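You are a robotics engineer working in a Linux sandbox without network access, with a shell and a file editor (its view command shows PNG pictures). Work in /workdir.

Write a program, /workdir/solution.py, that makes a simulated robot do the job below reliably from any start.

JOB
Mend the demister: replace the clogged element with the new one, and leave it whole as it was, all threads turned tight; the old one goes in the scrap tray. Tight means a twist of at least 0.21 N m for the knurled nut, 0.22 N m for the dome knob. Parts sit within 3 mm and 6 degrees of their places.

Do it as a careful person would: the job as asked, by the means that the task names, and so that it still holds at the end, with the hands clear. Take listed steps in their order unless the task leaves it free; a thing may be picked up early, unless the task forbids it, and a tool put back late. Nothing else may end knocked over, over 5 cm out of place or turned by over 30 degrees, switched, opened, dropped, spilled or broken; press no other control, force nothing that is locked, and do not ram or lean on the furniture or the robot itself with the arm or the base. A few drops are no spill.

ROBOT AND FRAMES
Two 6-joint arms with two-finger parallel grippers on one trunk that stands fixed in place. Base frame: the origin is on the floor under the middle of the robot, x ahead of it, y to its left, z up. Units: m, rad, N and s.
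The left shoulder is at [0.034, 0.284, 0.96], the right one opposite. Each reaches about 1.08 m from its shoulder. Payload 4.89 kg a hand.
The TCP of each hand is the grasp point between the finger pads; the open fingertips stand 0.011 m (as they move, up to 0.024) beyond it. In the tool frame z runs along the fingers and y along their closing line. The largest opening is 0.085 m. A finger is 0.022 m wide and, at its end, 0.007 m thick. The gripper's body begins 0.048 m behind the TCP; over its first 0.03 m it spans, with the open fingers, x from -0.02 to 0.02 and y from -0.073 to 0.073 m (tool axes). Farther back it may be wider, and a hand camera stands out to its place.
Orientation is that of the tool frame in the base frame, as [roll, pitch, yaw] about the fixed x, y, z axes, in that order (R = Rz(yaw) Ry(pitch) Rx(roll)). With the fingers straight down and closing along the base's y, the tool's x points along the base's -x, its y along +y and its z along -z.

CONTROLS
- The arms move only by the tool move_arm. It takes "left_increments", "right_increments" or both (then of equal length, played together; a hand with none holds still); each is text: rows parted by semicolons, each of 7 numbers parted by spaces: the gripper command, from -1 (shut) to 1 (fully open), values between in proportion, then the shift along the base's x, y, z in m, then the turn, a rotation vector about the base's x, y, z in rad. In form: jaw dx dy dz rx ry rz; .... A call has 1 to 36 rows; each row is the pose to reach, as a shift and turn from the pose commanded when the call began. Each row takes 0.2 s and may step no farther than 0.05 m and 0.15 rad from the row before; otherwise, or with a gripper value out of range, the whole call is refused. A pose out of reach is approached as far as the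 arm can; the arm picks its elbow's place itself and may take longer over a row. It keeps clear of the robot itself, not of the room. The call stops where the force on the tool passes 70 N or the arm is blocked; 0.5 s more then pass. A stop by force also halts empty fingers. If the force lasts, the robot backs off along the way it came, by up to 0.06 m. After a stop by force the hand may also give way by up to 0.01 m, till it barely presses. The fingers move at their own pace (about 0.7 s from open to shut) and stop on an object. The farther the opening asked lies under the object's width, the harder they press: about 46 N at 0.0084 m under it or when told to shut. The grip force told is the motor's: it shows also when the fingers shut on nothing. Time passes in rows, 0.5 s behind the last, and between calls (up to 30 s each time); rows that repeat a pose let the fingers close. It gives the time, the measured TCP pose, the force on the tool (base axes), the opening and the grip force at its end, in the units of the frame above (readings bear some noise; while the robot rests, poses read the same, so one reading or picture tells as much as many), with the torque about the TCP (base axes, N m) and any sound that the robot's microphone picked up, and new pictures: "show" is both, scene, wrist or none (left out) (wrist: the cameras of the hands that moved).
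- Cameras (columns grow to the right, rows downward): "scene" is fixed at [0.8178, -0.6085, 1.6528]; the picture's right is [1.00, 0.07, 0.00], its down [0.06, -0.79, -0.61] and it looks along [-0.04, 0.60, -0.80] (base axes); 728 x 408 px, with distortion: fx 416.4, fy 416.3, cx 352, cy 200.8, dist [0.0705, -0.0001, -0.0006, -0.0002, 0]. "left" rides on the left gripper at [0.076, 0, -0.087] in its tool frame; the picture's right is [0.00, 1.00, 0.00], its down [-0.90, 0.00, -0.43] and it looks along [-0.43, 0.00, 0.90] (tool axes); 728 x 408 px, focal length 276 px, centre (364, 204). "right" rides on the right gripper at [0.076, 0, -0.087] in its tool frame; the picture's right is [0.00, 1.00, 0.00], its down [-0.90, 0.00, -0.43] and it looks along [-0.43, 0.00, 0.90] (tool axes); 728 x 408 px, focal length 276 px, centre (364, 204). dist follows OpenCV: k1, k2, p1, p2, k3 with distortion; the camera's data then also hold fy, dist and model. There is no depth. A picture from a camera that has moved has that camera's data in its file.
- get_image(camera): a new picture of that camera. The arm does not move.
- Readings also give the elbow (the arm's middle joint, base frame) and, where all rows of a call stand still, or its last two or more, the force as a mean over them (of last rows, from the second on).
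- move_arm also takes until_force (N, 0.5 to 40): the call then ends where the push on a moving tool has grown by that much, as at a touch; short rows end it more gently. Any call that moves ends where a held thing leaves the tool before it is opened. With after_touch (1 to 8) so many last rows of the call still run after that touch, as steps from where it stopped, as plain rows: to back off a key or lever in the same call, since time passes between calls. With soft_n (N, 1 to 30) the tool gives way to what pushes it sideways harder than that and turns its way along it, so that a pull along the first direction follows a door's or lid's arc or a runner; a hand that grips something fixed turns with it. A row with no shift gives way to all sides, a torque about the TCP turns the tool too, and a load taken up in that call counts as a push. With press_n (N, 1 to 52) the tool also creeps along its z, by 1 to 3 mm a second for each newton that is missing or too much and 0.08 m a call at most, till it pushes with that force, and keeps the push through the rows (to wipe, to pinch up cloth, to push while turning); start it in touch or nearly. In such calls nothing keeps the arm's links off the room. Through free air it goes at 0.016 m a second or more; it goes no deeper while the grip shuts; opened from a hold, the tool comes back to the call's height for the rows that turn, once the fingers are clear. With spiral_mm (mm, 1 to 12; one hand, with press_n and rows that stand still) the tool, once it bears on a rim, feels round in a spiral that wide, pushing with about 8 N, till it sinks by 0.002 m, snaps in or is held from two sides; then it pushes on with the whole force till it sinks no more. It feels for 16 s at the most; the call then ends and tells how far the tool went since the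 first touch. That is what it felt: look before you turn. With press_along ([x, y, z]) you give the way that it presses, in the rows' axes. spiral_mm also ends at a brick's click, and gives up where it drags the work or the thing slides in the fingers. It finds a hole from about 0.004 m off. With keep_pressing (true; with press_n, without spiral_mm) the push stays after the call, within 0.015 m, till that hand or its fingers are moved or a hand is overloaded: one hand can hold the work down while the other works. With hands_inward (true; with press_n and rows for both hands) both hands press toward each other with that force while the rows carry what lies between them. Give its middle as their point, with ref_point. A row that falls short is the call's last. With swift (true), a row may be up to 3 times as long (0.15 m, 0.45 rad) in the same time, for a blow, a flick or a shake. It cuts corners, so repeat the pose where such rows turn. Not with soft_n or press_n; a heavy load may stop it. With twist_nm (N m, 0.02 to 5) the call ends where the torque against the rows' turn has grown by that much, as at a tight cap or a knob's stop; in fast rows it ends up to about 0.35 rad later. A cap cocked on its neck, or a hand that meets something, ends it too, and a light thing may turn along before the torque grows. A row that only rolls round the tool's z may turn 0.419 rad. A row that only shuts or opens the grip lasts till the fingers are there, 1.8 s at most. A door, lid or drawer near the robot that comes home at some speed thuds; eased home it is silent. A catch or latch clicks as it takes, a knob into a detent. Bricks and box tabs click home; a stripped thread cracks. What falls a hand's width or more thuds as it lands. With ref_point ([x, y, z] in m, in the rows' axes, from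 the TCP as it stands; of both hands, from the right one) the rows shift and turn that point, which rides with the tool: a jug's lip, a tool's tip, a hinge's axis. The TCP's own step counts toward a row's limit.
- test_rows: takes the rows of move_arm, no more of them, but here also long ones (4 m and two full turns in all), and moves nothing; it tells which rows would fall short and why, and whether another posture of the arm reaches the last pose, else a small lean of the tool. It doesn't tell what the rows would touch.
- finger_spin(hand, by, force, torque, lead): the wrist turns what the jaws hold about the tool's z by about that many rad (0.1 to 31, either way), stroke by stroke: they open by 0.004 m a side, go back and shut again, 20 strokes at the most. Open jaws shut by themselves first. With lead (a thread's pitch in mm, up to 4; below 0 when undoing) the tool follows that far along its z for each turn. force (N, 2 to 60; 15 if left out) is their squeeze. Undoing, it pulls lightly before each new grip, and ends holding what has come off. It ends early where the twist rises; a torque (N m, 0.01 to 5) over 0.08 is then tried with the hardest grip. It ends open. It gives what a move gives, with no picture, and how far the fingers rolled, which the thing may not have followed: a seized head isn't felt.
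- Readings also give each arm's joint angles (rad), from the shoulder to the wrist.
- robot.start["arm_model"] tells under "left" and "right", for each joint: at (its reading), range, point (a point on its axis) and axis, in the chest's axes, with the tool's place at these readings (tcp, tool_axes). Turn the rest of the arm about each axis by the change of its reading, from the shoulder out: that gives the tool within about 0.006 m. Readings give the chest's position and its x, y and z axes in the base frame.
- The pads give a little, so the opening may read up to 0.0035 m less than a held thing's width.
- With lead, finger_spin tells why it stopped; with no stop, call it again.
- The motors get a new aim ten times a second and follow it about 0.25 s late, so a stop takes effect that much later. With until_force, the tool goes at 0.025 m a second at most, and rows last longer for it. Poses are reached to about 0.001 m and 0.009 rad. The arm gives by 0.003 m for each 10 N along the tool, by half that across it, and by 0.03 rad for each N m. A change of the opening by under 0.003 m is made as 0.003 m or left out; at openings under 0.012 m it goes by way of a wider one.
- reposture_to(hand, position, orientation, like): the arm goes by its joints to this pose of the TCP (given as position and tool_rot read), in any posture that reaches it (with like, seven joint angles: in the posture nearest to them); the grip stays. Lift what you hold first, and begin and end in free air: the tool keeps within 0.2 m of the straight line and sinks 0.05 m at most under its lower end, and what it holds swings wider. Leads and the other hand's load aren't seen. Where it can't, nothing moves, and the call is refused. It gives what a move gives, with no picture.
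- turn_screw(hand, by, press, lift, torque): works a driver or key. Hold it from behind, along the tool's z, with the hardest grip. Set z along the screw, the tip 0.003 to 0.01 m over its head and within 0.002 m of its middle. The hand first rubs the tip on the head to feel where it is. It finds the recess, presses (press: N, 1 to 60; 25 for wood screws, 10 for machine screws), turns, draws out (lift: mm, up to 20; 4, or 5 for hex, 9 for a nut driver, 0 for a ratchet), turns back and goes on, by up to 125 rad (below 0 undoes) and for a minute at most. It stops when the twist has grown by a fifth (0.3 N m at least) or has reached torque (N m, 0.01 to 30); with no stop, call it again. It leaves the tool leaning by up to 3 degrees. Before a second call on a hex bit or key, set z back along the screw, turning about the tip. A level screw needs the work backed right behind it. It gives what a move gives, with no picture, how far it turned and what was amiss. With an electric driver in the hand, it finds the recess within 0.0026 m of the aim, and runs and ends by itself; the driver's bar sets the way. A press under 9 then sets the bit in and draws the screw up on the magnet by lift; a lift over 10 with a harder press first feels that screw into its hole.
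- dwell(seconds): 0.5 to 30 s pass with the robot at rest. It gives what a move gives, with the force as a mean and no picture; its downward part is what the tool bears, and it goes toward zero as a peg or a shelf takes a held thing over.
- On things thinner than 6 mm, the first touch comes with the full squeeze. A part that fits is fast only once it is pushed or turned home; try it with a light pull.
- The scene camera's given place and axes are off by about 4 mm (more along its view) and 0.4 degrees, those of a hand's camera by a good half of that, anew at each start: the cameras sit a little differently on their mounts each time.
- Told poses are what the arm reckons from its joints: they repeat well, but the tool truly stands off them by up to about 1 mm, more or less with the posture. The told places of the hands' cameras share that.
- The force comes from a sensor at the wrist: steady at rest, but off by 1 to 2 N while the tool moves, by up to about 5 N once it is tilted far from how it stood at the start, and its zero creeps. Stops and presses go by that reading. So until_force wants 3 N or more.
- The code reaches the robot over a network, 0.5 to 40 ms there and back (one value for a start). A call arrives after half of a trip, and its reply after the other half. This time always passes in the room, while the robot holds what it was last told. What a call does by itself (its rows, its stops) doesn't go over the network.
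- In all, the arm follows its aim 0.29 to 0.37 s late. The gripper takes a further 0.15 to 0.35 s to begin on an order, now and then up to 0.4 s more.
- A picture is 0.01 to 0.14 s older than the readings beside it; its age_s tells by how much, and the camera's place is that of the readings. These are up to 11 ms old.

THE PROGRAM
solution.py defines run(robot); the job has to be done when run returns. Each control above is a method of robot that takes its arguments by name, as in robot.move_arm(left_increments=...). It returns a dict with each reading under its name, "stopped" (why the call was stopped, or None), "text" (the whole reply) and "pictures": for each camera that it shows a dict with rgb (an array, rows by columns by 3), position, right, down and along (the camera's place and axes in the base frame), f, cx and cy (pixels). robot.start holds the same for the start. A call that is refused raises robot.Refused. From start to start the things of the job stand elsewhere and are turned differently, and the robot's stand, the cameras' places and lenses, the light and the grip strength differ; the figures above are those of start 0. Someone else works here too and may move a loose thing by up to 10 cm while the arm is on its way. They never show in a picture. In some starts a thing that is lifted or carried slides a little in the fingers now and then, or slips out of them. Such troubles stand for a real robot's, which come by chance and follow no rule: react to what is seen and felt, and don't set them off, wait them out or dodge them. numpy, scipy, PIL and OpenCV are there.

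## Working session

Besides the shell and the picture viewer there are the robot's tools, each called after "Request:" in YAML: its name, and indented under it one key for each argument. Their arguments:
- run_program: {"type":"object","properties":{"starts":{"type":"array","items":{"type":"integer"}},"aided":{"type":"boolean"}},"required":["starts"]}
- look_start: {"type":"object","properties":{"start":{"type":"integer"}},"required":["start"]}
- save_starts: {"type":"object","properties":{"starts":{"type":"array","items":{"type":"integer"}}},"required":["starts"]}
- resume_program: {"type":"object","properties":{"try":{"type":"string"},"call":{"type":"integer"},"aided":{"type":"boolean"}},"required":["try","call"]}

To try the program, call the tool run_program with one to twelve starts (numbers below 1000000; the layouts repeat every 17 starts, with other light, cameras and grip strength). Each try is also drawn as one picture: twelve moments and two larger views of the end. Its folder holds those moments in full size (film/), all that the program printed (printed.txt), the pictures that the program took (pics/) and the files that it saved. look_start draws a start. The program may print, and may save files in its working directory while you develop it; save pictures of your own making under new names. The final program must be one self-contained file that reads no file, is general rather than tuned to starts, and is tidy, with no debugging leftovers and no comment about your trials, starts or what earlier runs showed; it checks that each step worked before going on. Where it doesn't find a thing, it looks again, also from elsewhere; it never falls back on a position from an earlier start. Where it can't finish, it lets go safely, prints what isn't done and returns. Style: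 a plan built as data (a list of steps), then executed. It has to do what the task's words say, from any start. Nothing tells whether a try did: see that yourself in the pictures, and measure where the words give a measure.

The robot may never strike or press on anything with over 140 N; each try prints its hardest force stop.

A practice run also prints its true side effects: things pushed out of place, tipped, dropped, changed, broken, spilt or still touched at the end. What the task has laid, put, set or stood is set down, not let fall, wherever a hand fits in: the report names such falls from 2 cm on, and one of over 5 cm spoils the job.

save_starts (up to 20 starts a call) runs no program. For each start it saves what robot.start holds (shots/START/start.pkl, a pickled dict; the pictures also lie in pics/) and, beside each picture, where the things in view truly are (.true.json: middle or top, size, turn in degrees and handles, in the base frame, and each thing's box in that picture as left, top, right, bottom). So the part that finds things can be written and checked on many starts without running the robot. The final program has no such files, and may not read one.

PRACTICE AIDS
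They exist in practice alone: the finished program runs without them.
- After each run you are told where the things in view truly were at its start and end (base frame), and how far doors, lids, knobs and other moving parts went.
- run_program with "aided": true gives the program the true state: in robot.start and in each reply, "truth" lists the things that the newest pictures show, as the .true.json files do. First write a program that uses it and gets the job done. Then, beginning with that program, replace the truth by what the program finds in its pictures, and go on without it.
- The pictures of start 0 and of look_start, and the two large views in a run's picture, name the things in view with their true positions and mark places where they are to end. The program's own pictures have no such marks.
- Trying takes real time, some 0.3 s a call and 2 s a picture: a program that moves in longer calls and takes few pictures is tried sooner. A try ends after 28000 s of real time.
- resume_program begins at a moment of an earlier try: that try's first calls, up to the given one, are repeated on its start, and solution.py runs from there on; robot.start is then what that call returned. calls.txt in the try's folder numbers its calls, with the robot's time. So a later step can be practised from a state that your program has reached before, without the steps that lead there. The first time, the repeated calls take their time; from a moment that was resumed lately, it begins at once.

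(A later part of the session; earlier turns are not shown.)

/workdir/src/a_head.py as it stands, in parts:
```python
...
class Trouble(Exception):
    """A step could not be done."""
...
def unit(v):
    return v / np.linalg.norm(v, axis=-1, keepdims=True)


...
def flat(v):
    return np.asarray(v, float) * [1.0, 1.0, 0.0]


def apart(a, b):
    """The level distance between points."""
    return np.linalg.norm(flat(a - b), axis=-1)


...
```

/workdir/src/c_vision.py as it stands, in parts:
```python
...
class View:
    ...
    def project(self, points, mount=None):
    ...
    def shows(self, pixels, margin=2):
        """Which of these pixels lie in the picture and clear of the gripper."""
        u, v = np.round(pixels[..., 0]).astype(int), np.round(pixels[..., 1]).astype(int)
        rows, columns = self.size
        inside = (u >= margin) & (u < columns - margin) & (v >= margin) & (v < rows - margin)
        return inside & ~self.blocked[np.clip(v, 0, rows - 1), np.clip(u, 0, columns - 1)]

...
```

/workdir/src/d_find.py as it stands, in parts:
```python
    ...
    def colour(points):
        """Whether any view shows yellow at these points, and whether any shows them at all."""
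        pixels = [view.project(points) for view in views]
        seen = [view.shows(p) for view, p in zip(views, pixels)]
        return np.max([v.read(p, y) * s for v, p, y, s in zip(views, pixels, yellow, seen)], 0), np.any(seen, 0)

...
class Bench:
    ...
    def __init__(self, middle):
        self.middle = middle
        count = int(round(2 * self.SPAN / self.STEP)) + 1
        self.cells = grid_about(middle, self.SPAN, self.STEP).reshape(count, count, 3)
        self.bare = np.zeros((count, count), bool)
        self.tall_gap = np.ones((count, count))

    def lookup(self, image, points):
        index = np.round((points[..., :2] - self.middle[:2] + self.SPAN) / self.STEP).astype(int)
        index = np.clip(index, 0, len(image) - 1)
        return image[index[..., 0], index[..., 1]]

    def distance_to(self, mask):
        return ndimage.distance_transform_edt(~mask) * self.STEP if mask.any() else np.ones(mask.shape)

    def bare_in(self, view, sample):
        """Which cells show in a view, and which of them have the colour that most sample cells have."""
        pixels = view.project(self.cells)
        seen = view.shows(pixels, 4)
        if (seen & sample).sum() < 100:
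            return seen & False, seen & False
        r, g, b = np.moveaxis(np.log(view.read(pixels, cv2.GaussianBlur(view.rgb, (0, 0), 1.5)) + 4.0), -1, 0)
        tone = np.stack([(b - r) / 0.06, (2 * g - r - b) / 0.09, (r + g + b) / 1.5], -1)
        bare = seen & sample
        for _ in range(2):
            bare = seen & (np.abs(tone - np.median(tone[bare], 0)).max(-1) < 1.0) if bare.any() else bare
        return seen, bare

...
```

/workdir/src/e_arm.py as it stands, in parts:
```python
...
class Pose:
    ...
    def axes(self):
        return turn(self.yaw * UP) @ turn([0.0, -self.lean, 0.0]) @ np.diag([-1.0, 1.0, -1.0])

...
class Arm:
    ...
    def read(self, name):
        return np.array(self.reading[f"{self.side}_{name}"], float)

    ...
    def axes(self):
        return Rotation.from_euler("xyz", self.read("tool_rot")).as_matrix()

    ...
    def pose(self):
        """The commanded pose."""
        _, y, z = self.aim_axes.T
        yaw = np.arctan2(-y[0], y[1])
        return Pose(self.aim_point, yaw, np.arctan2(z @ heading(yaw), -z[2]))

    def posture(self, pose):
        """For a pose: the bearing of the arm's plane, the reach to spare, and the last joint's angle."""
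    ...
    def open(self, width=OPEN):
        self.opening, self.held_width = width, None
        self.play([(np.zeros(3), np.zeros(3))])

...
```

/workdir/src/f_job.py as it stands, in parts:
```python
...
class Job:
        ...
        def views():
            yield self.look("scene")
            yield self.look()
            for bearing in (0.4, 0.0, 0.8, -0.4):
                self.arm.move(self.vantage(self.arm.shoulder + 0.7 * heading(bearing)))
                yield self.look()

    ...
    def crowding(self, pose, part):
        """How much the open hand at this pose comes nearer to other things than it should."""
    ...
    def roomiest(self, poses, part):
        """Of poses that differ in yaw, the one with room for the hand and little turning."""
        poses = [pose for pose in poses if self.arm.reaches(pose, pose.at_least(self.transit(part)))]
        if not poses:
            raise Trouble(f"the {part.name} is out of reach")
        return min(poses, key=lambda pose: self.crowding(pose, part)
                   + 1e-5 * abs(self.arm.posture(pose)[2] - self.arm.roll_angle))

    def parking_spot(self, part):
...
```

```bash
        r = f(*a, **k); _say('      ', name, fmt(r, a)); return r
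    globals()[name] = w
_wrap('fit', lambda r, a: 'foot %s axis %s support %.2f' % (r.foot, r.axis, r.support))
_wrap('best_place', lambda r, a: '%s %.2f' % r)
_wrap('find_tray', lambda r, a: '%s %.2f %.2f' % r)
_init = Job.__init__
def _jinit(s, r): _init(s, r); _JOB.append(s)
Job.__init__ = _jinit
_transfer = Job.transfer
_run = run
def _stepped(i, step):
    def w(job, *a):
        _say('==== STEP', i, step[0], 'call', job.robot.n)
        _pk.dump({k: (v if k not in ('parts', 'bench') else None) for k, v in job.__dict__.items() if k not in ('robot', 'arm', 'views')} | dict(parts={n: (p.place, p.foot, p.axis) for n, p in job.parts.items()}, bench=job.bench and job.bench.__dict__, aim=(job.arm.aim_point, job.arm.aim_axes, job.arm.opening)), open('state%02d.pkl' % i, 'wb'))
        return step[1](job, *a)
    return (step[0], w, *step[2:])
PLAN = [_stepped(i, s) for i, s in enumerate(PLAN)]
def run(robot):
    try: _run(_Spy(robot))
    except Exception:
        _say(_tb.format_exc()); raise
E
cat > dev/mk.sh <<'E'
#!/bin/bash
# mk.sh [hook]: build solution.py
cd /workdir; cat src/*.py > solution.py; [ "$1" = hook ] && cat dev/hook.py >> solution.py; python -m py_compile solution.py && wc -l solution.py
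E
chmod +x dev/mk.sh; dev/mk.sh hook
cat > dev/t8.py <<'E'
exec(open('/workdir/dev/vt.py').read())
class FakeRobot:
    def __init__(s,k): s.start=pickle.load(open(f'shots/{k}/start.pkl','rb'))
ims=[]
for d in sorted(glob.glob('runs/006_*')):
    J=Job(FakeRobot(int(d[-2:])%17)); a=J.arm
    vs=[loadv(f'{d}/{n}.pkl') for n in ('o0','k4','k1','k2','k0','k3')]
    c=np.array(vs[0].truth['dome knob']['centre']); c[2]=0.768
    F=fit(CLOSED,vs[1:],c,shifts=np.eye(3)*0.01,mount_spread=[0.003]*3+[0.005]*3,reaches=(10,8,6,4,3,2,2,1.5,1.5))
    J.cup,J.mount=F.foot,F.mount; vs[0].set_mount(F.mount); J.views=vs; J.bench=Bench(J.cup-CUP_FLOOR*UP)
    for p in J.parts.values(): p.foot,p.axis=J.cup+p.seat*UP,UP
    t=time.time(); J.survey_bench(); t1=time.time()
    B=J.bench; im=np.zeros(B.bare.shape+(3,),np.uint8); im[B.bare]=(90,90,90); im[B.tall_gap==0]=(0,0,200); im[J.gap_to_things(B.cells)<=0]=(0,200,200)
    im=cv2.resize(im,None,fx=3,fy=3,interpolation=cv2.INTER_NEAREST)
    def px(p): return tuple(int(v) for v in ((p[1]-B.middle[1]+0.4)/0.005*3+1,(p[0]-B.middle[0]+0.4)/0.005*3+1))
    out=[]
    def showpose(pose,part,col):
        out.append('%s q6 %.1f cr %.1f'%(part.name[-5:],a.posture(pose)[2],np.sqrt(J.crowding(pose,part))*1000)); cv2.line(im,px(pose.point),px(pose.point+pose.axes@[0.076,0,-0.087] if part.lean==0 else pose.point-0.15*pose.axes[:,2]),col,2)
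    for n in ['dome knob','dome','knurled nut','clamp plate']:
        p=J.parts[n]; p.place='hand'; s=J.parking_spot(p); pose=J.roomiest([Pose(s+p.grip*UP,y) for y in YAWS],p); showpose(pose,p,(255,200,0)); p.place,p.foot='bench',s
        cv2.circle(im,px(s),int(p.shape.radius/0.005*3),(0,255,0),-1)
    p=J.parts['clogged element']; showpose(J.roomiest([Pose(p.foot+p.grip*UP,y,p.lean) for y in YAWS],p),p,(255,0,255)); p.place='hand'
    showpose(J.roomiest([Pose(J.tray+(0.004+p.grip)*UP,y,p.lean) for y in YAWS],p),p,(255,0,255))
    p=J.parts['new element']; showpose(J.roomiest([Pose(p.foot+p.grip*UP,y,p.lean) for y in YAWS],p),p,(255,0,255))
    print(d[-2:],'%.1f %.1f'%(t1-t,time.time()-t1),out); ims.append(np.ascontiguousarray(im[::-1,::-1]))
print(a.shoulder,a.length,a.offset,a.wrist,a.hand,a.posture(a.pose),a.roll_angle)
grid(ims,4)
E
python dev/t8.py
```

```text
1178 solution.py
17 1.6 0.3 [' knob q6 0.0 cr 0.1', 'dome q6 -0.2 cr 0.0', 'd nut q6 -0.1 cr 0.0', 'plate q6 -0.1 cr 0.0', 'ement q6 -0.8 cr 38.8', 'ement q6 1.6 cr 27.7', 'ement q6 -2.3 cr 33.9']
18 1.7 0.4 [' knob q6 -0.1 cr 0.1', 'dome q6 -0.3 cr 0.0', 'd nut q6 -0.3 cr 0.0', 'plate q6 -0.3 cr 0.0', 'ement q6 -0.3 cr 38.8', 'ement q6 1.6 cr 27.7', 'ement q6 -0.3 cr 0.0']
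20 1.5 0.3 [' knob q6 0.0 cr 0.1', 'dome q6 -0.2 cr 0.0', 'd nut q6 -0.4 cr 0.0', 'plate q6 -0.2 cr 0.0', 'ement q6 -0.8 cr 38.8', 'ement q6 -1.5 cr 27.7', 'ement q6 0.5 cr 0.0']
21 1.7 0.4 [' knob q6 -0.0 cr 0.1', 'dome q6 -0.1 cr 0.0', 'd nut q6 -0.1 cr 0.0', 'plate q6 -0.2 cr 7.6', 'ement q6 0.4 cr 38.8', 'ement q6 1.5 cr 27.7', 'ement q6 0.2 cr 0.0']
22 1.6 0.4 [' knob q6 0.0 cr 0.1', 'dome q6 -0.2 cr 0.0', 'd nut q6 -1.2 cr 0.0', 'plate q6 1.0 cr 4.6', 'ement q6 -0.8 cr 38.8', 'ement q6 1.9 cr 27.7', 'ement q6 2.8 cr 0.0']
23 1.5 0.2 [' knob q6 0.0 cr 0.1', 'dome q6 -0.3 cr 0.0', 'd nut q6 -0.3 cr 0.0', 'plate q6 -0.3 cr 0.0', 'ement q6 -0.3 cr 38.8', 'ement q6 -2.0 cr 27.7', 'ement q6 2.5 cr 17.7']
24 1.0 0.2 [' knob q6 -0.0 cr 0.1', 'dome q6 -0.1 cr 0.0', 'd nut q6 0.4 cr 0.8', 'plate q6 -0.2 cr 0.0', 'ement q6 -1.0 cr 38.8', 'ement q6 1.3 cr 27.7', 'ement q6 2.9 cr 0.9']
25 1.4 0.3 [' knob q6 0.1 cr 0.0', 'dome q6 0.1 cr 0.0', 'd nut q6 0.9 cr 0.6', 'plate q6 0.1 cr 0.0', 'ement q6 1.0 cr 38.8', 'ement q6 -2.0 cr 27.7', 'ement q6 0.1 cr 3.6']
26 1.4 0.3 [' knob q6 -0.1 cr 0.1', 'dome q6 -0.2 cr 0.0', 'd nut q6 -0.2 cr 0.0', 'plate q6 -0.3 cr 0.0', 'ement q6 -0.5 cr 38.8', 'ement q6 -2.0 cr 27.7', 'ement q6 -1.0 cr 0.0']
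27 1.4 0.3 [' knob q6 -0.2 cr 0.0', 'dome q6 -0.1 cr 0.0', 'd nut q6 -1.3 cr 0.0', 'plate q6 -0.7 cr 0.0', 'ement q6 1.1 cr 38.8', 'ement q6 2.9 cr 27.7', 'ement q6 -0.8 cr 0.0']
28 1.5 0.3 [' knob q6 -0.2 cr 0.1', 'dome q6 -0.3 cr 0.0', 'd nut q6 0.7 cr 0.6', 'plate q6 -0.3 cr 0.0', 'ement q6 -0.8 cr 38.8', 'ement q6 0.8 cr 27.7', 'ement q6 2.4 cr 6.5']
30 1.3 0.3 [' knob q6 0.0 cr 0.1', 'dome q6 -0.2 cr 0.0', 'd nut q6 -0.2 cr 0.0', 'plate q6 -0.2 cr 0.0', 'ement q6 -0.8 cr 38.8', 'ement q6 -1.8 cr 27.7', 'ement q6 -2.3 cr 0.0']
[ 0.06   -0.42    0.9601] 0.8170144704294535 0.13405166999999998 0.09998141000000003 0.24202783 (np.float64(-0.17300098869677222), np.float64(0.20370471977486804), np.float64(-0.17359364228656557)) -0.173
```

View /workdir/pics/m.png

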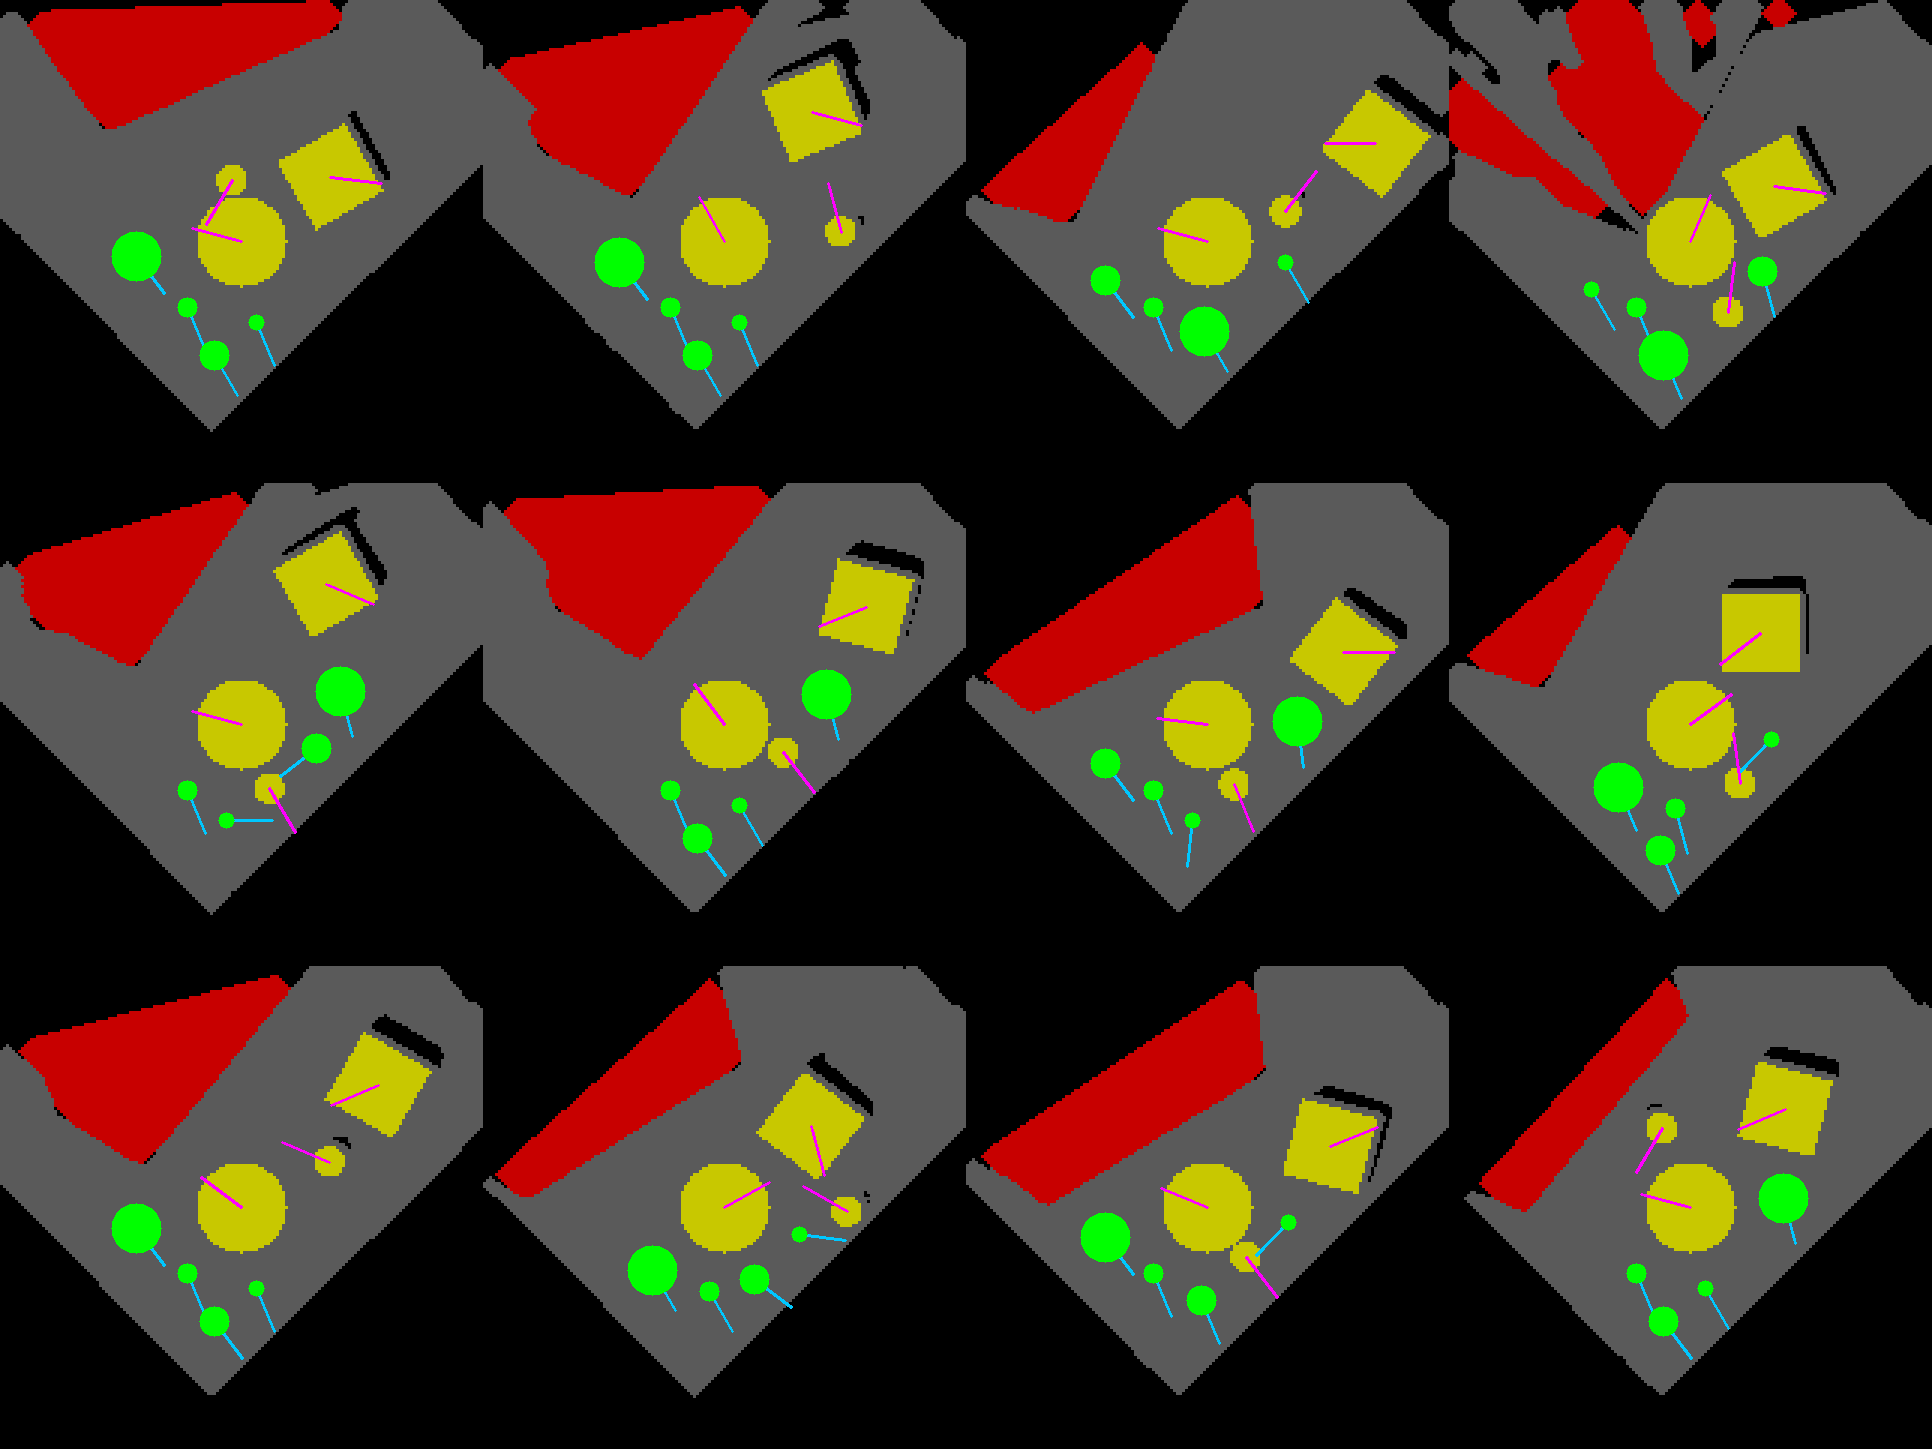

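```bash
cd /workdir; python - <<'E'
s=open('src/d_find.py').read()
a=s.index('    def bare_in'); 
s=s[:a]+'''    def tones(self, view):
        """Which cells show in a view, and their blueness, greenness and light, in units of the bench's spread."""
        pixels = view.project(self.cells)
        r, g, b = np.moveaxis(np.log(view.read(pixels, cv2.GaussianBlur(view.rgb, (0, 0), 1.5)) + 4.0), -1, 0)
        return view.shows(pixels, 4), np.stack([(b - r) / 0.06, (2 * g - r - b) / 0.09, (r + g + b) / 1.5], -1)

    def bare_in(self, view):
        """Which cells show in a view, and which of them have the bench's colour."""
        seen, tones = self.tones(view)
        return seen, seen & (np.abs(tones - self.tone).max(-1) < 1.0)

    def chart(self, views, known):
        """Draw the map; the first view is from high up. `known` marks the cells under things kept track of."""
        seen, tones = self.tones(views[0])
        self.tone = np.median(tones[seen & ~known & (apart(self.cells, self.middle) < 0.15)], 0)
        self.tone = np.median(tones[self.bare_in(views[0])[1]], 0)
        bare = np.any([self.bare_in(view)[1] for view in views], 0)
        labels, _ = ndimage.label(ndimage.binary_opening(bare | known, iterations=2))
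        self.bare = labels == self.lookup(labels, self.middle)
        hull = cv2.convexHull(np.argwhere(self.bare)[:, ::-1].astype(np.int32))
        top = cv2.fillConvexPoly(np.zeros(bare.shape, np.uint8), hull, 1) > 0
        self.tall_gap = self.distance_to(ndimage.binary_opening(top & ~self.bare, iterations=4))
'''
s=s.replace("        self.tall_gap = np.ones((count, count))\n","        self.tall_gap = np.ones((count, count))\n        self.tone = None\n")
open('src/d_find.py','w').write(s)
s=open('src/f_job.py').read()
s=s.replace('''        return min(poses, key=lambda pose: self.crowding(pose, part)
                   + 1e-5 * abs(self.arm.posture(pose)[2] - self.arm.roll_angle))
''','''        def cost(pose):
            outward = -pose.axes[:, 2] @ unit(flat(pose.point - self.arm.shoulder))
            return (self.crowding(pose, part) + 6e-4 * outward
                    + 1e-5 * abs(self.arm.posture(pose)[2] - self.arm.roll_angle))
        return min(poses, key=cost)
''').replace('''            raise Trouble(f"the {part.name} is out of reach")
''','''            raise Trouble(f"the {part.name} is out of reach")

''').replace("the one with room for the hand and little turning.","the one with room for the hand, the wrist toward the robot, little turning.")
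open('src/f_job.py','w').write(s)
E
python dev/t8.py; dev/mk.sh hook
```

```text
17 1.7 0.4 [' knob q6 0.0 cr 0.1', 'dome q6 -0.2 cr 0.0', 'd nut q6 -0.1 cr 0.0', 'plate q6 -0.1 cr 0.0', 'ement q6 2.9 cr 38.8', 'ement q6 -2.9 cr 27.7', 'ement q6 2.6 cr 34.3']
18 1.6 0.4 [' knob q6 -0.1 cr 0.1', 'dome q6 -0.3 cr 0.0', 'd nut q6 -0.3 cr 0.0', 'plate q6 -0.3 cr 0.0', 'ement q6 2.9 cr 38.8', 'ement q6 -2.9 cr 27.7', 'ement q6 2.9 cr 0.0']
20 1.5 0.4 [' knob q6 0.0 cr 0.1', 'dome q6 -0.2 cr 0.0', 'd nut q6 -0.4 cr 0.0', 'plate q6 -0.2 cr 0.0', 'ement q6 2.9 cr 38.8', 'ement q6 2.8 cr 27.7', 'ement q6 -2.9 cr 4.2']
21 1.6 0.4 [' knob q6 -0.0 cr 0.1', 'dome q6 -0.1 cr 0.0', 'd nut q6 -1.1 cr 0.0', 'plate q6 -0.2 cr 7.6', 'ement q6 2.9 cr 38.8', 'ement q6 -2.9 cr 27.8', 'ement q6 2.8 cr 0.8']
22 1.6 0.4 [' knob q6 0.0 cr 0.1', 'dome q6 -0.2 cr 0.0', 'd nut q6 -1.2 cr 0.0', 'plate q6 1.0 cr 4.6', 'ement q6 2.9 cr 38.8', 'ement q6 -2.8 cr 27.8', 'ement q6 2.8 cr 0.0']
23 1.6 0.4 [' knob q6 0.0 cr 0.1', 'dome q6 -0.3 cr 0.0', 'd nut q6 -0.3 cr 0.0', 'plate q6 -0.3 cr 0.0', 'ement q6 2.8 cr 38.8', 'ement q6 2.7 cr 27.7', 'ement q6 2.5 cr 17.7']
24 1.4 0.4 [' knob q6 -0.0 cr 0.1', 'dome q6 -0.1 cr 0.0', 'd nut q6 0.4 cr 0.8', 'plate q6 -0.2 cr 0.0', 'ement q6 2.8 cr 38.8', 'ement q6 2.9 cr 29.4', 'ement q6 2.9 cr 0.9']
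25 1.5 0.4 [' knob q6 0.1 cr 0.0', 'dome q6 0.1 cr 0.0', 'd nut q6 0.9 cr 0.6', 'plate q6 0.1 cr 0.0', 'ement q6 2.9 cr 38.8', 'ement q6 2.6 cr 27.7', 'ement q6 2.8 cr 0.0']
26 1.6 0.4 [' knob q6 -0.1 cr 0.1', 'dome q6 -0.2 cr 0.0', 'd nut q6 -0.2 cr 0.0', 'plate q6 -0.3 cr 0.0', 'ement q6 2.9 cr 38.8', 'ement q6 2.9 cr 27.7', 'ement q6 2.9 cr 0.0']
27 1.7 0.4 [' knob q6 -0.2 cr 0.0', 'dome q6 -0.1 cr 0.0', 'd nut q6 -1.3 cr 0.0', 'plate q6 -0.7 cr 0.0', 'ement q6 2.9 cr 38.8', 'ement q6 2.9 cr 27.7', 'ement q6 2.9 cr 0.0']
28 1.7 0.4 [' knob q6 -0.2 cr 0.1', 'dome q6 -0.3 cr 0.0', 'd nut q6 0.7 cr 0.6', 'plate q6 -0.3 cr 0.0', 'ement q6 2.8 cr 38.8', 'ement q6 2.6 cr 27.7', 'ement q6 2.4 cr 6.5']
30 1.6 0.4 [' knob q6 0.0 cr 0.1', 'dome q6 -0.2 cr 0.0', 'd nut q6 -0.2 cr 0.0', 'plate q6 -0.2 cr 0.0', 'ement q6 2.9 cr 38.8', 'ement q6 2.8 cr 27.7', 'ement q6 2.6 cr 2.9']
[ 0.06   -0.42    0.9601] 0.8170144704294535 0.13405166999999998 0.09998141000000003 0.24202783 (np.float64(-0.17300098869677222), np.float64(0.20370471977486804), np.float64(-0.17359364228656557)) -0.173
1182 solution.py
```

Request:
run_program:
  starts: [34,36,38,45]
  aided: true

```text
start 34: the program ran to its end; ended at 281 s after 137 calls; force stops 0; side effects: none; picture: runs/012_start34/film.png
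truly, at the start (base frame, m): element middle [0.864, -0.068, 0.762], turned 41.0 degrees; filter dome middle [0.764, -0.085, 0.818], turned -45.0 degrees; dome knob middle [0.764, -0.085, 0.878], turned -45.0 degrees; scrap tray top [0.874, -0.232, 0.744], turned -60.0 degrees; fire hose cabinet right door middle [0.533, 0.526, 1.1], turned to 0.0 degrees (shut 0.0, open 100.0)
truly, at the end (base frame, m): element middle [0.864, -0.068, 0.762], turned 41.0 degrees; clamp plate middle [0.764, -0.085, 0.819], turned -41.0 degrees; filter dome middle [0.614, -0.079, 0.79], turned -38.0 degrees; knurled nut middle [0.764, -0.085, 0.841], turned 75.0 degrees; dome knob middle [0.655, 0.005, 0.75], turned 123.0 degrees; clogged element middle [0.764, -0.085, 0.79], turned -41.0 degrees; scrap tray top [0.874, -0.232, 0.744], turned -60.0 degrees; fire hose cabinet right door middle [0.533, 0.526, 1.1], turned to 0.0 degrees (shut 0.0, open 100.0); scrap tray middle [0.874, -0.232, 0.755], turned -60.0 degrees
truly, parts that move: fire hose cabinet right door turns from 0 (shut) to 100 (open) degrees: 0 at the start, 0 to 0 on the way, 0 at the end
Done: draw the left arm back.
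Done: find the demister.
Done: measure the demister.
Done: find the new element and the tray.
Done: unscrew the dome knob.
Done: lift the dome off.
The knurled nut: it slipped out of the fingers; looking for it.
Stopped: the knurled nut was not found. Not done: unscrew the knurled nut; lift the clamp plate off; put the clogged element in the scrap tray; fit the new element; fit the clamp plate; screw the knurled nut tight; fit the dome; screw the dome knob tight; stand clear.

start 36: the program ran to its end; ended at 700 s after 388 calls; force stops 0; side effects: none; picture: runs/012_start36/film.png
truly, at the start (base frame, m): element middle [0.755, -0.217, 0.762], turned 129.0 degrees; filter dome middle [0.764, -0.085, 0.818], turned -45.0 degrees; dome knob middle [0.764, -0.085, 0.878], turned -45.0 degrees; scrap tray top [0.955, -0.124, 0.744], turned -59.0 degrees; fire hose cabinet right door middle [0.533, 0.526, 1.1], turned to 0.0 degrees (shut 0.0, open 100.0)
truly, at the end (base frame, m): element middle [0.763, -0.085, 0.79], turned 121.0 degrees; filter dome middle [0.764, -0.085, 0.818], turned -45.0 degrees; dome knob middle [0.764, -0.085, 0.878], turned 97.0 degrees; clogged element middle [0.953, -0.125, 0.766], turned -50.0 degrees; scrap tray top [0.955, -0.123, 0.744], turned -59.0 degrees; fire hose cabinet right door middle [0.533, 0.526, 1.1], turned to 0.0 degrees (shut 0.0, open 100.0); scrap tray middle [0.955, -0.123, 0.755], turned -59.0 degrees
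truly, parts that move: fire hose cabinet right door turns from 0 (shut) to 100 (open) degrees: 0 at the start, 0 to 0 on the way, 0 at the end
Done: draw the left arm back.
Done: find the demister.
Done: measure the demister.
Done: find the new element and the tray.
Done: unscrew the dome knob.
Done: lift the dome off.
Done: unscrew the knurled nut.
Done: lift the clamp plate off.
Done: put the clogged element in the scrap tray.
Done: fit the new element.
Done: fit the clamp plate.
Done: screw the knurled nut tight.
Done: fit the dome.
Done: screw the dome knob tight.
Done: stand clear.

start 38: the program ran to its end; ended at 794 s after 459 calls; force stops 0; side effects: none; picture: runs/012_start38/film.png
truly, at the start (base frame, m): element middle [0.645, -0.217, 0.762], turned 14.0 degrees; filter dome middle [0.764, -0.156, 0.818], turned -45.0 degrees; dome knob middle [0.764, -0.156, 0.878], turned -45.0 degrees; scrap tray top [0.856, -0.298, 0.744], turned 117.0 degrees; fire hose cabinet right door middle [0.533, 0.455, 1.1], turned to 0.0 degrees (shut 0.0, open 100.0); scrap tray middle [0.856, -0.298, 0.755], turned 117.0 degrees
truly, at the end (base frame, m): element middle [0.763, -0.156, 0.79], turned 14.0 degrees; filter dome middle [0.764, -0.156, 0.818], turned -45.0 degrees; dome knob middle [0.764, -0.156, 0.878], turned 93.0 degrees; clogged element middle [0.854, -0.294, 0.766], turned -80.0 degrees; scrap tray top [0.856, -0.298, 0.744], turned 117.0 degrees; fire hose cabinet right door middle [0.533, 0.455, 1.1], turned to 0.0 degrees (shut 0.0, open 100.0); scrap tray middle [0.856, -0.298, 0.755], turned 117.0 degrees; demister leaflet middle [1.005, -0.093, 0.873], turned -29.0 degrees
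truly, parts that move: fire hose cabinet right door turns from 0 (shut) to 100 (open) degrees: 0 at the start, 0 to 0 on the way, 0 at the end
Done: draw the left arm back.
Done: find the demister.
Done: measure the demister.
Done: find the new element and the tray.
Done: unscrew the dome knob.
Done: lift the dome off.
Done: unscrew the knurled nut.
Done: lift the clamp plate off.
Done: put the clogged element in the scrap tray.
Done: fit the new element.
Done: fit the clamp plate.
Done: screw the knurled nut tight.
Done: fit the dome.
Done: screw the dome knob tight.
Done: stand clear.

start 45: the program ran to its end; ended at 1748 s after 1208 calls; force stops 0; side effects: none; picture: runs/012_start45/film.png
truly, at the start (base frame, m): element middle [0.681, -0.291, 0.762], turned 56.0 degrees; filter dome middle [0.764, -0.226, 0.818], turned -45.0 degrees; dome knob middle [0.764, -0.226, 0.878], turned -45.0 degrees; scrap tray top [0.867, -0.434, 0.744], turned -108.0 degrees; fire hose cabinet right door middle [0.533, 0.385, 1.1], turned to 0.0 degrees (shut 0.0, open 100.0)
truly, at the end (base frame, m): element middle [0.764, -0.227, 0.79], turned 38.0 degrees; filter dome middle [0.764, -0.227, 0.818], turned -45.0 degrees; dome knob middle [0.764, -0.226, 0.878], turned -6.0 degrees; clogged element middle [0.867, -0.431, 0.766], turned -7.0 degrees; scrap tray top [0.867, -0.434, 0.744], turned -108.0 degrees; fire hose cabinet right door middle [0.533, 0.385, 1.1], turned to 0.0 degrees (shut 0.0, open 100.0); demister leaflet middle [0.958, -0.092, 0.873], turned -59.0 degrees; scrap tray middle [0.867, -0.434, 0.755], turned -108.0 degrees
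truly, parts that move: fire hose cabinet right door turns from 0 (shut) to 100 (open) degrees: 0 at the start, 0 to 0 on the way, 0 at the end; blue mailer left inner wall turns from 90 (shut) to 0 (open) degrees: 0 at the start, 0 to 0 on the way, 0 at the end
Done: draw the left arm back.
Done: find the demister.
Done: measure the demister.
Done: find the new element and the tray.
Done: unscrew the dome knob.
Done: lift the dome off.
Done: unscrew the knurled nut.
Done: lift the clamp plate off.
Done: put the clogged element in the scrap tray.
Done: fit the new element.
Done: fit the clamp plate.
Done: screw the knurled nut tight.
Done: fit the dome.
Done: screw the dome knob tight.
Done: stand clear.
```

```bash
cd /workdir; awk '/STEP 6/,0' runs/012_start34/log.txt | cut -c1-260 | tail -42
```

```text
#101 t199 rt377 open<shut<grasp<regrip  p[0.7646, -0.0836, 0.8563] q6 2.89 F[0.7, -2.1, 0.4] Tz 0.01 w 0.0284 
#102 t203 rt387 roll<unscrew<take<transfer  p[0.7642, -0.0844, 0.8574] q6 -2.90 F[-0.5, -3.3, -4.1] Tz -0.01 w 0.0280 
#103 t204 rt391 open<regrip<unscrew<take  p[0.7643, -0.0844, 0.8574] q6 -2.90 F[-0.3, 0.0, -0.2] Tz 0.00 w 0.0392 
#104 t206 rt392 move<regrip<unscrew<take  p[0.7642, -0.0835, 0.8574] q6 -2.90 F[0.2, 0.1, -0.1] Tz 0.01 w 0.0392 
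#105 t209 rt397 roll<regrip<unscrew<take  p[0.7644, -0.0836, 0.8574] q6 2.90 F[-0.7, -0.5, 0.2] Tz 0.00 w 0.0392 
#106 t211 rt399 open<shut<grasp<regrip  p[0.7645, -0.0838, 0.8575] q6 2.90 F[-0.1, -1.4, 0.0] Tz 0.01 w 0.0284 
#107 t215 rt410 roll<unscrew<take<transfer  p[0.7644, -0.0842, 0.8585] q6 -2.90 F[-0.3, -2.8, -4.0] Tz -0.02 w 0.0280 
#108 t216 rt414 open<regrip<unscrew<take  p[0.7644, -0.0843, 0.8585] q6 -2.90 F[-0.1, -0.3, 0.4] Tz -0.01 w 0.0392 
#109 t217 rt415 move<regrip<unscrew<take  p[0.7646, -0.0835, 0.8583] q6 -2.90 F[0.3, -0.1, 0.3] Tz 0.02 w 0.0392 
#110 t221 rt420 roll<regrip<unscrew<take  p[0.7648, -0.0836, 0.8582] q6 2.90 F[-0.3, -0.3, -0.4] Tz 0.00 w 0.0392 
#111 t222 rt422 open<shut<grasp<regrip  p[0.7649, -0.0838, 0.8584] q6 2.89 F[0.1, -1.3, 0.0] Tz 0.01 w 0.0284 
#112 t226 rt432 roll<unscrew<take<transfer  p[0.7647, -0.0842, 0.8596] q6 -2.90 F[-1.2, -2.9, -3.5] Tz -0.02 w 0.0280 
#113 t228 rt435 open<regrip<unscrew<take  p[0.7647, -0.0843, 0.8597] q6 -2.90 F[-0.8, -0.3, 0.5] Tz -0.03 w 0.0392 
#114 t229 rt437 move<regrip<unscrew<take  p[0.7648, -0.0833, 0.8593] q6 -2.90 F[-0.8, -0.4, 0.9] Tz -0.02 w 0.0392 
#115 t233 rt441 roll<regrip<unscrew<take  p[0.7649, -0.0834, 0.8593] q6 2.90 F[-0.7, -0.3, -0.4] Tz 0.03 w 0.0392 
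#116 t234 rt444 open<shut<grasp<regrip  p[0.765, -0.0836, 0.8594] q6 2.90 F[0.2, -1.4, -0.1] Tz 0.03 w 0.0284 
#117 t238 rt453 roll<unscrew<take<transfer  p[0.7648, -0.0839, 0.8617] q6 -2.90 F[-0.4, -3.0, -1.1] Tz -0.01 w 0.0280 
#118 t240 rt455 open<regrip<unscrew<take  p[0.7649, -0.0836, 0.8627] q6 -2.90 F[-0.2, -0.7, -0.2] Tz -0.03 w 0.0392 
#119 t240 rt457 move<regrip<unscrew<take  p[0.7647, -0.0838, 0.8616] q6 -2.90 F[-0.1, -0.5, -0.4] Tz -0.02 w 0.0392 
#120 t244 rt462 roll<regrip<unscrew<take  p[0.7647, -0.0837, 0.861] q6 2.90 F[0.4, -0.4, 0.4] Tz 0.00 w 0.0392 
#121 t245 rt464 open<shut<grasp<regrip  p[0.7646, -0.0836, 0.8612] q6 2.90 F[0.3, -0.3, 0.6] Tz 0.01 w 0.0280 
#122 t250 rt474 roll<unscrew<take<transfer  p[0.7648, -0.0831, 0.8649] q6 -2.90 F[-0.7, -0.4, -0.8] Tz -0.02 w 0.0280 
#123 t252 rt479 feel<take<transfer {'until_force': 15.0} p[0.7642, -0.0829, 0.9112] q6 -2.90 F[-0.4, -0.3, -0.3] Tz -0.01 w 0.0000 stopped in row 9 (right hand): the held thing left the tool; the commanded pose is now the measured one
#124 t253 rt481 open<transfer  p[0.7642, -0.0829, 0.9113] q6 -2.90 F[-0.4, -0.2, -0.4] Tz -0.02 w 0.0452 
#125 PIC right look<other_views<seek<take | clamp plate [0.764, -0.085, 0.819] tilt 0 yaw -41.0; knurled nut [0.764, -0.085, 0.841] tilt 0 yaw 75.0; clogged element [0.764, -0.085, 0.79] tilt 0 yaw -41.0
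       best_place [ 0.8042 -0.2209  0.7394] 0.40
#126 t259 rt489 move<travel<other_views<seek  p[0.7012, -0.1132, 1.0785] q6 -0.36 F[0.1, -0.1, -0.2] Tz -0.01 w 0.0452 
#127 t260 rt491 move<travel<other_views<seek  p[0.6922, -0.1174, 1.0998] q6 0.00 F[0.1, 0.0, 0.1] Tz -0.03 w 0.0452 
#128 PIC right look<other_views<seek<take | 
       best_place [ 0.8082 -0.2089  0.7394] 0.39
#129 t264 rt496 move<travel<other_views<seek  p[0.6923, -0.1174, 1.1] q6 1.40 F[0.3, 0.0, 0.0] Tz -0.02 w 0.0452 
#130 PIC right look<other_views<seek<take | 
       best_place [ 0.8042 -0.2149  0.7394] 0.40
#131 t270 rt504 move<travel<other_views<seek  p[0.6924, -0.1175, 1.0997] q6 -1.16 F[0.1, -0.4, -0.2] Tz -0.01 w 0.0452 
#132 t271 rt506 move<travel<other_views<seek  p[0.6924, -0.1175, 1.0998] q6 -1.40 F[-0.5, -0.4, 0.4] Tz 0.02 w 0.0452 
#133 PIC right look<other_views<seek<take | 
       best_place [ 0.8042 -0.2089  0.7394] 0.42
#134 t276 rt517 move<travel<other_views<seek  p[0.6924, -0.1173, 1.1001] q6 1.14 F[-0.1, -0.1, 0.3] Tz 0.00 w 0.0452 
#135 t280 rt521 move<travel<other_views<seek  p[0.6924, -0.1171, 1.0997] q6 2.60 F[0.1, -0.5, 0.0] Tz -0.02 w 0.0452 
#136 PIC right look<other_views<seek<take | 
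       best_place [ 0.8982 -0.1649  0.7394] 0.39
#137 t281 rt524 open<give_up  p[0.6924, -0.1171, 1.0997] q6 2.60 F[0.0, -0.7, 0.3] Tz -0.03 w 0.0852 
```

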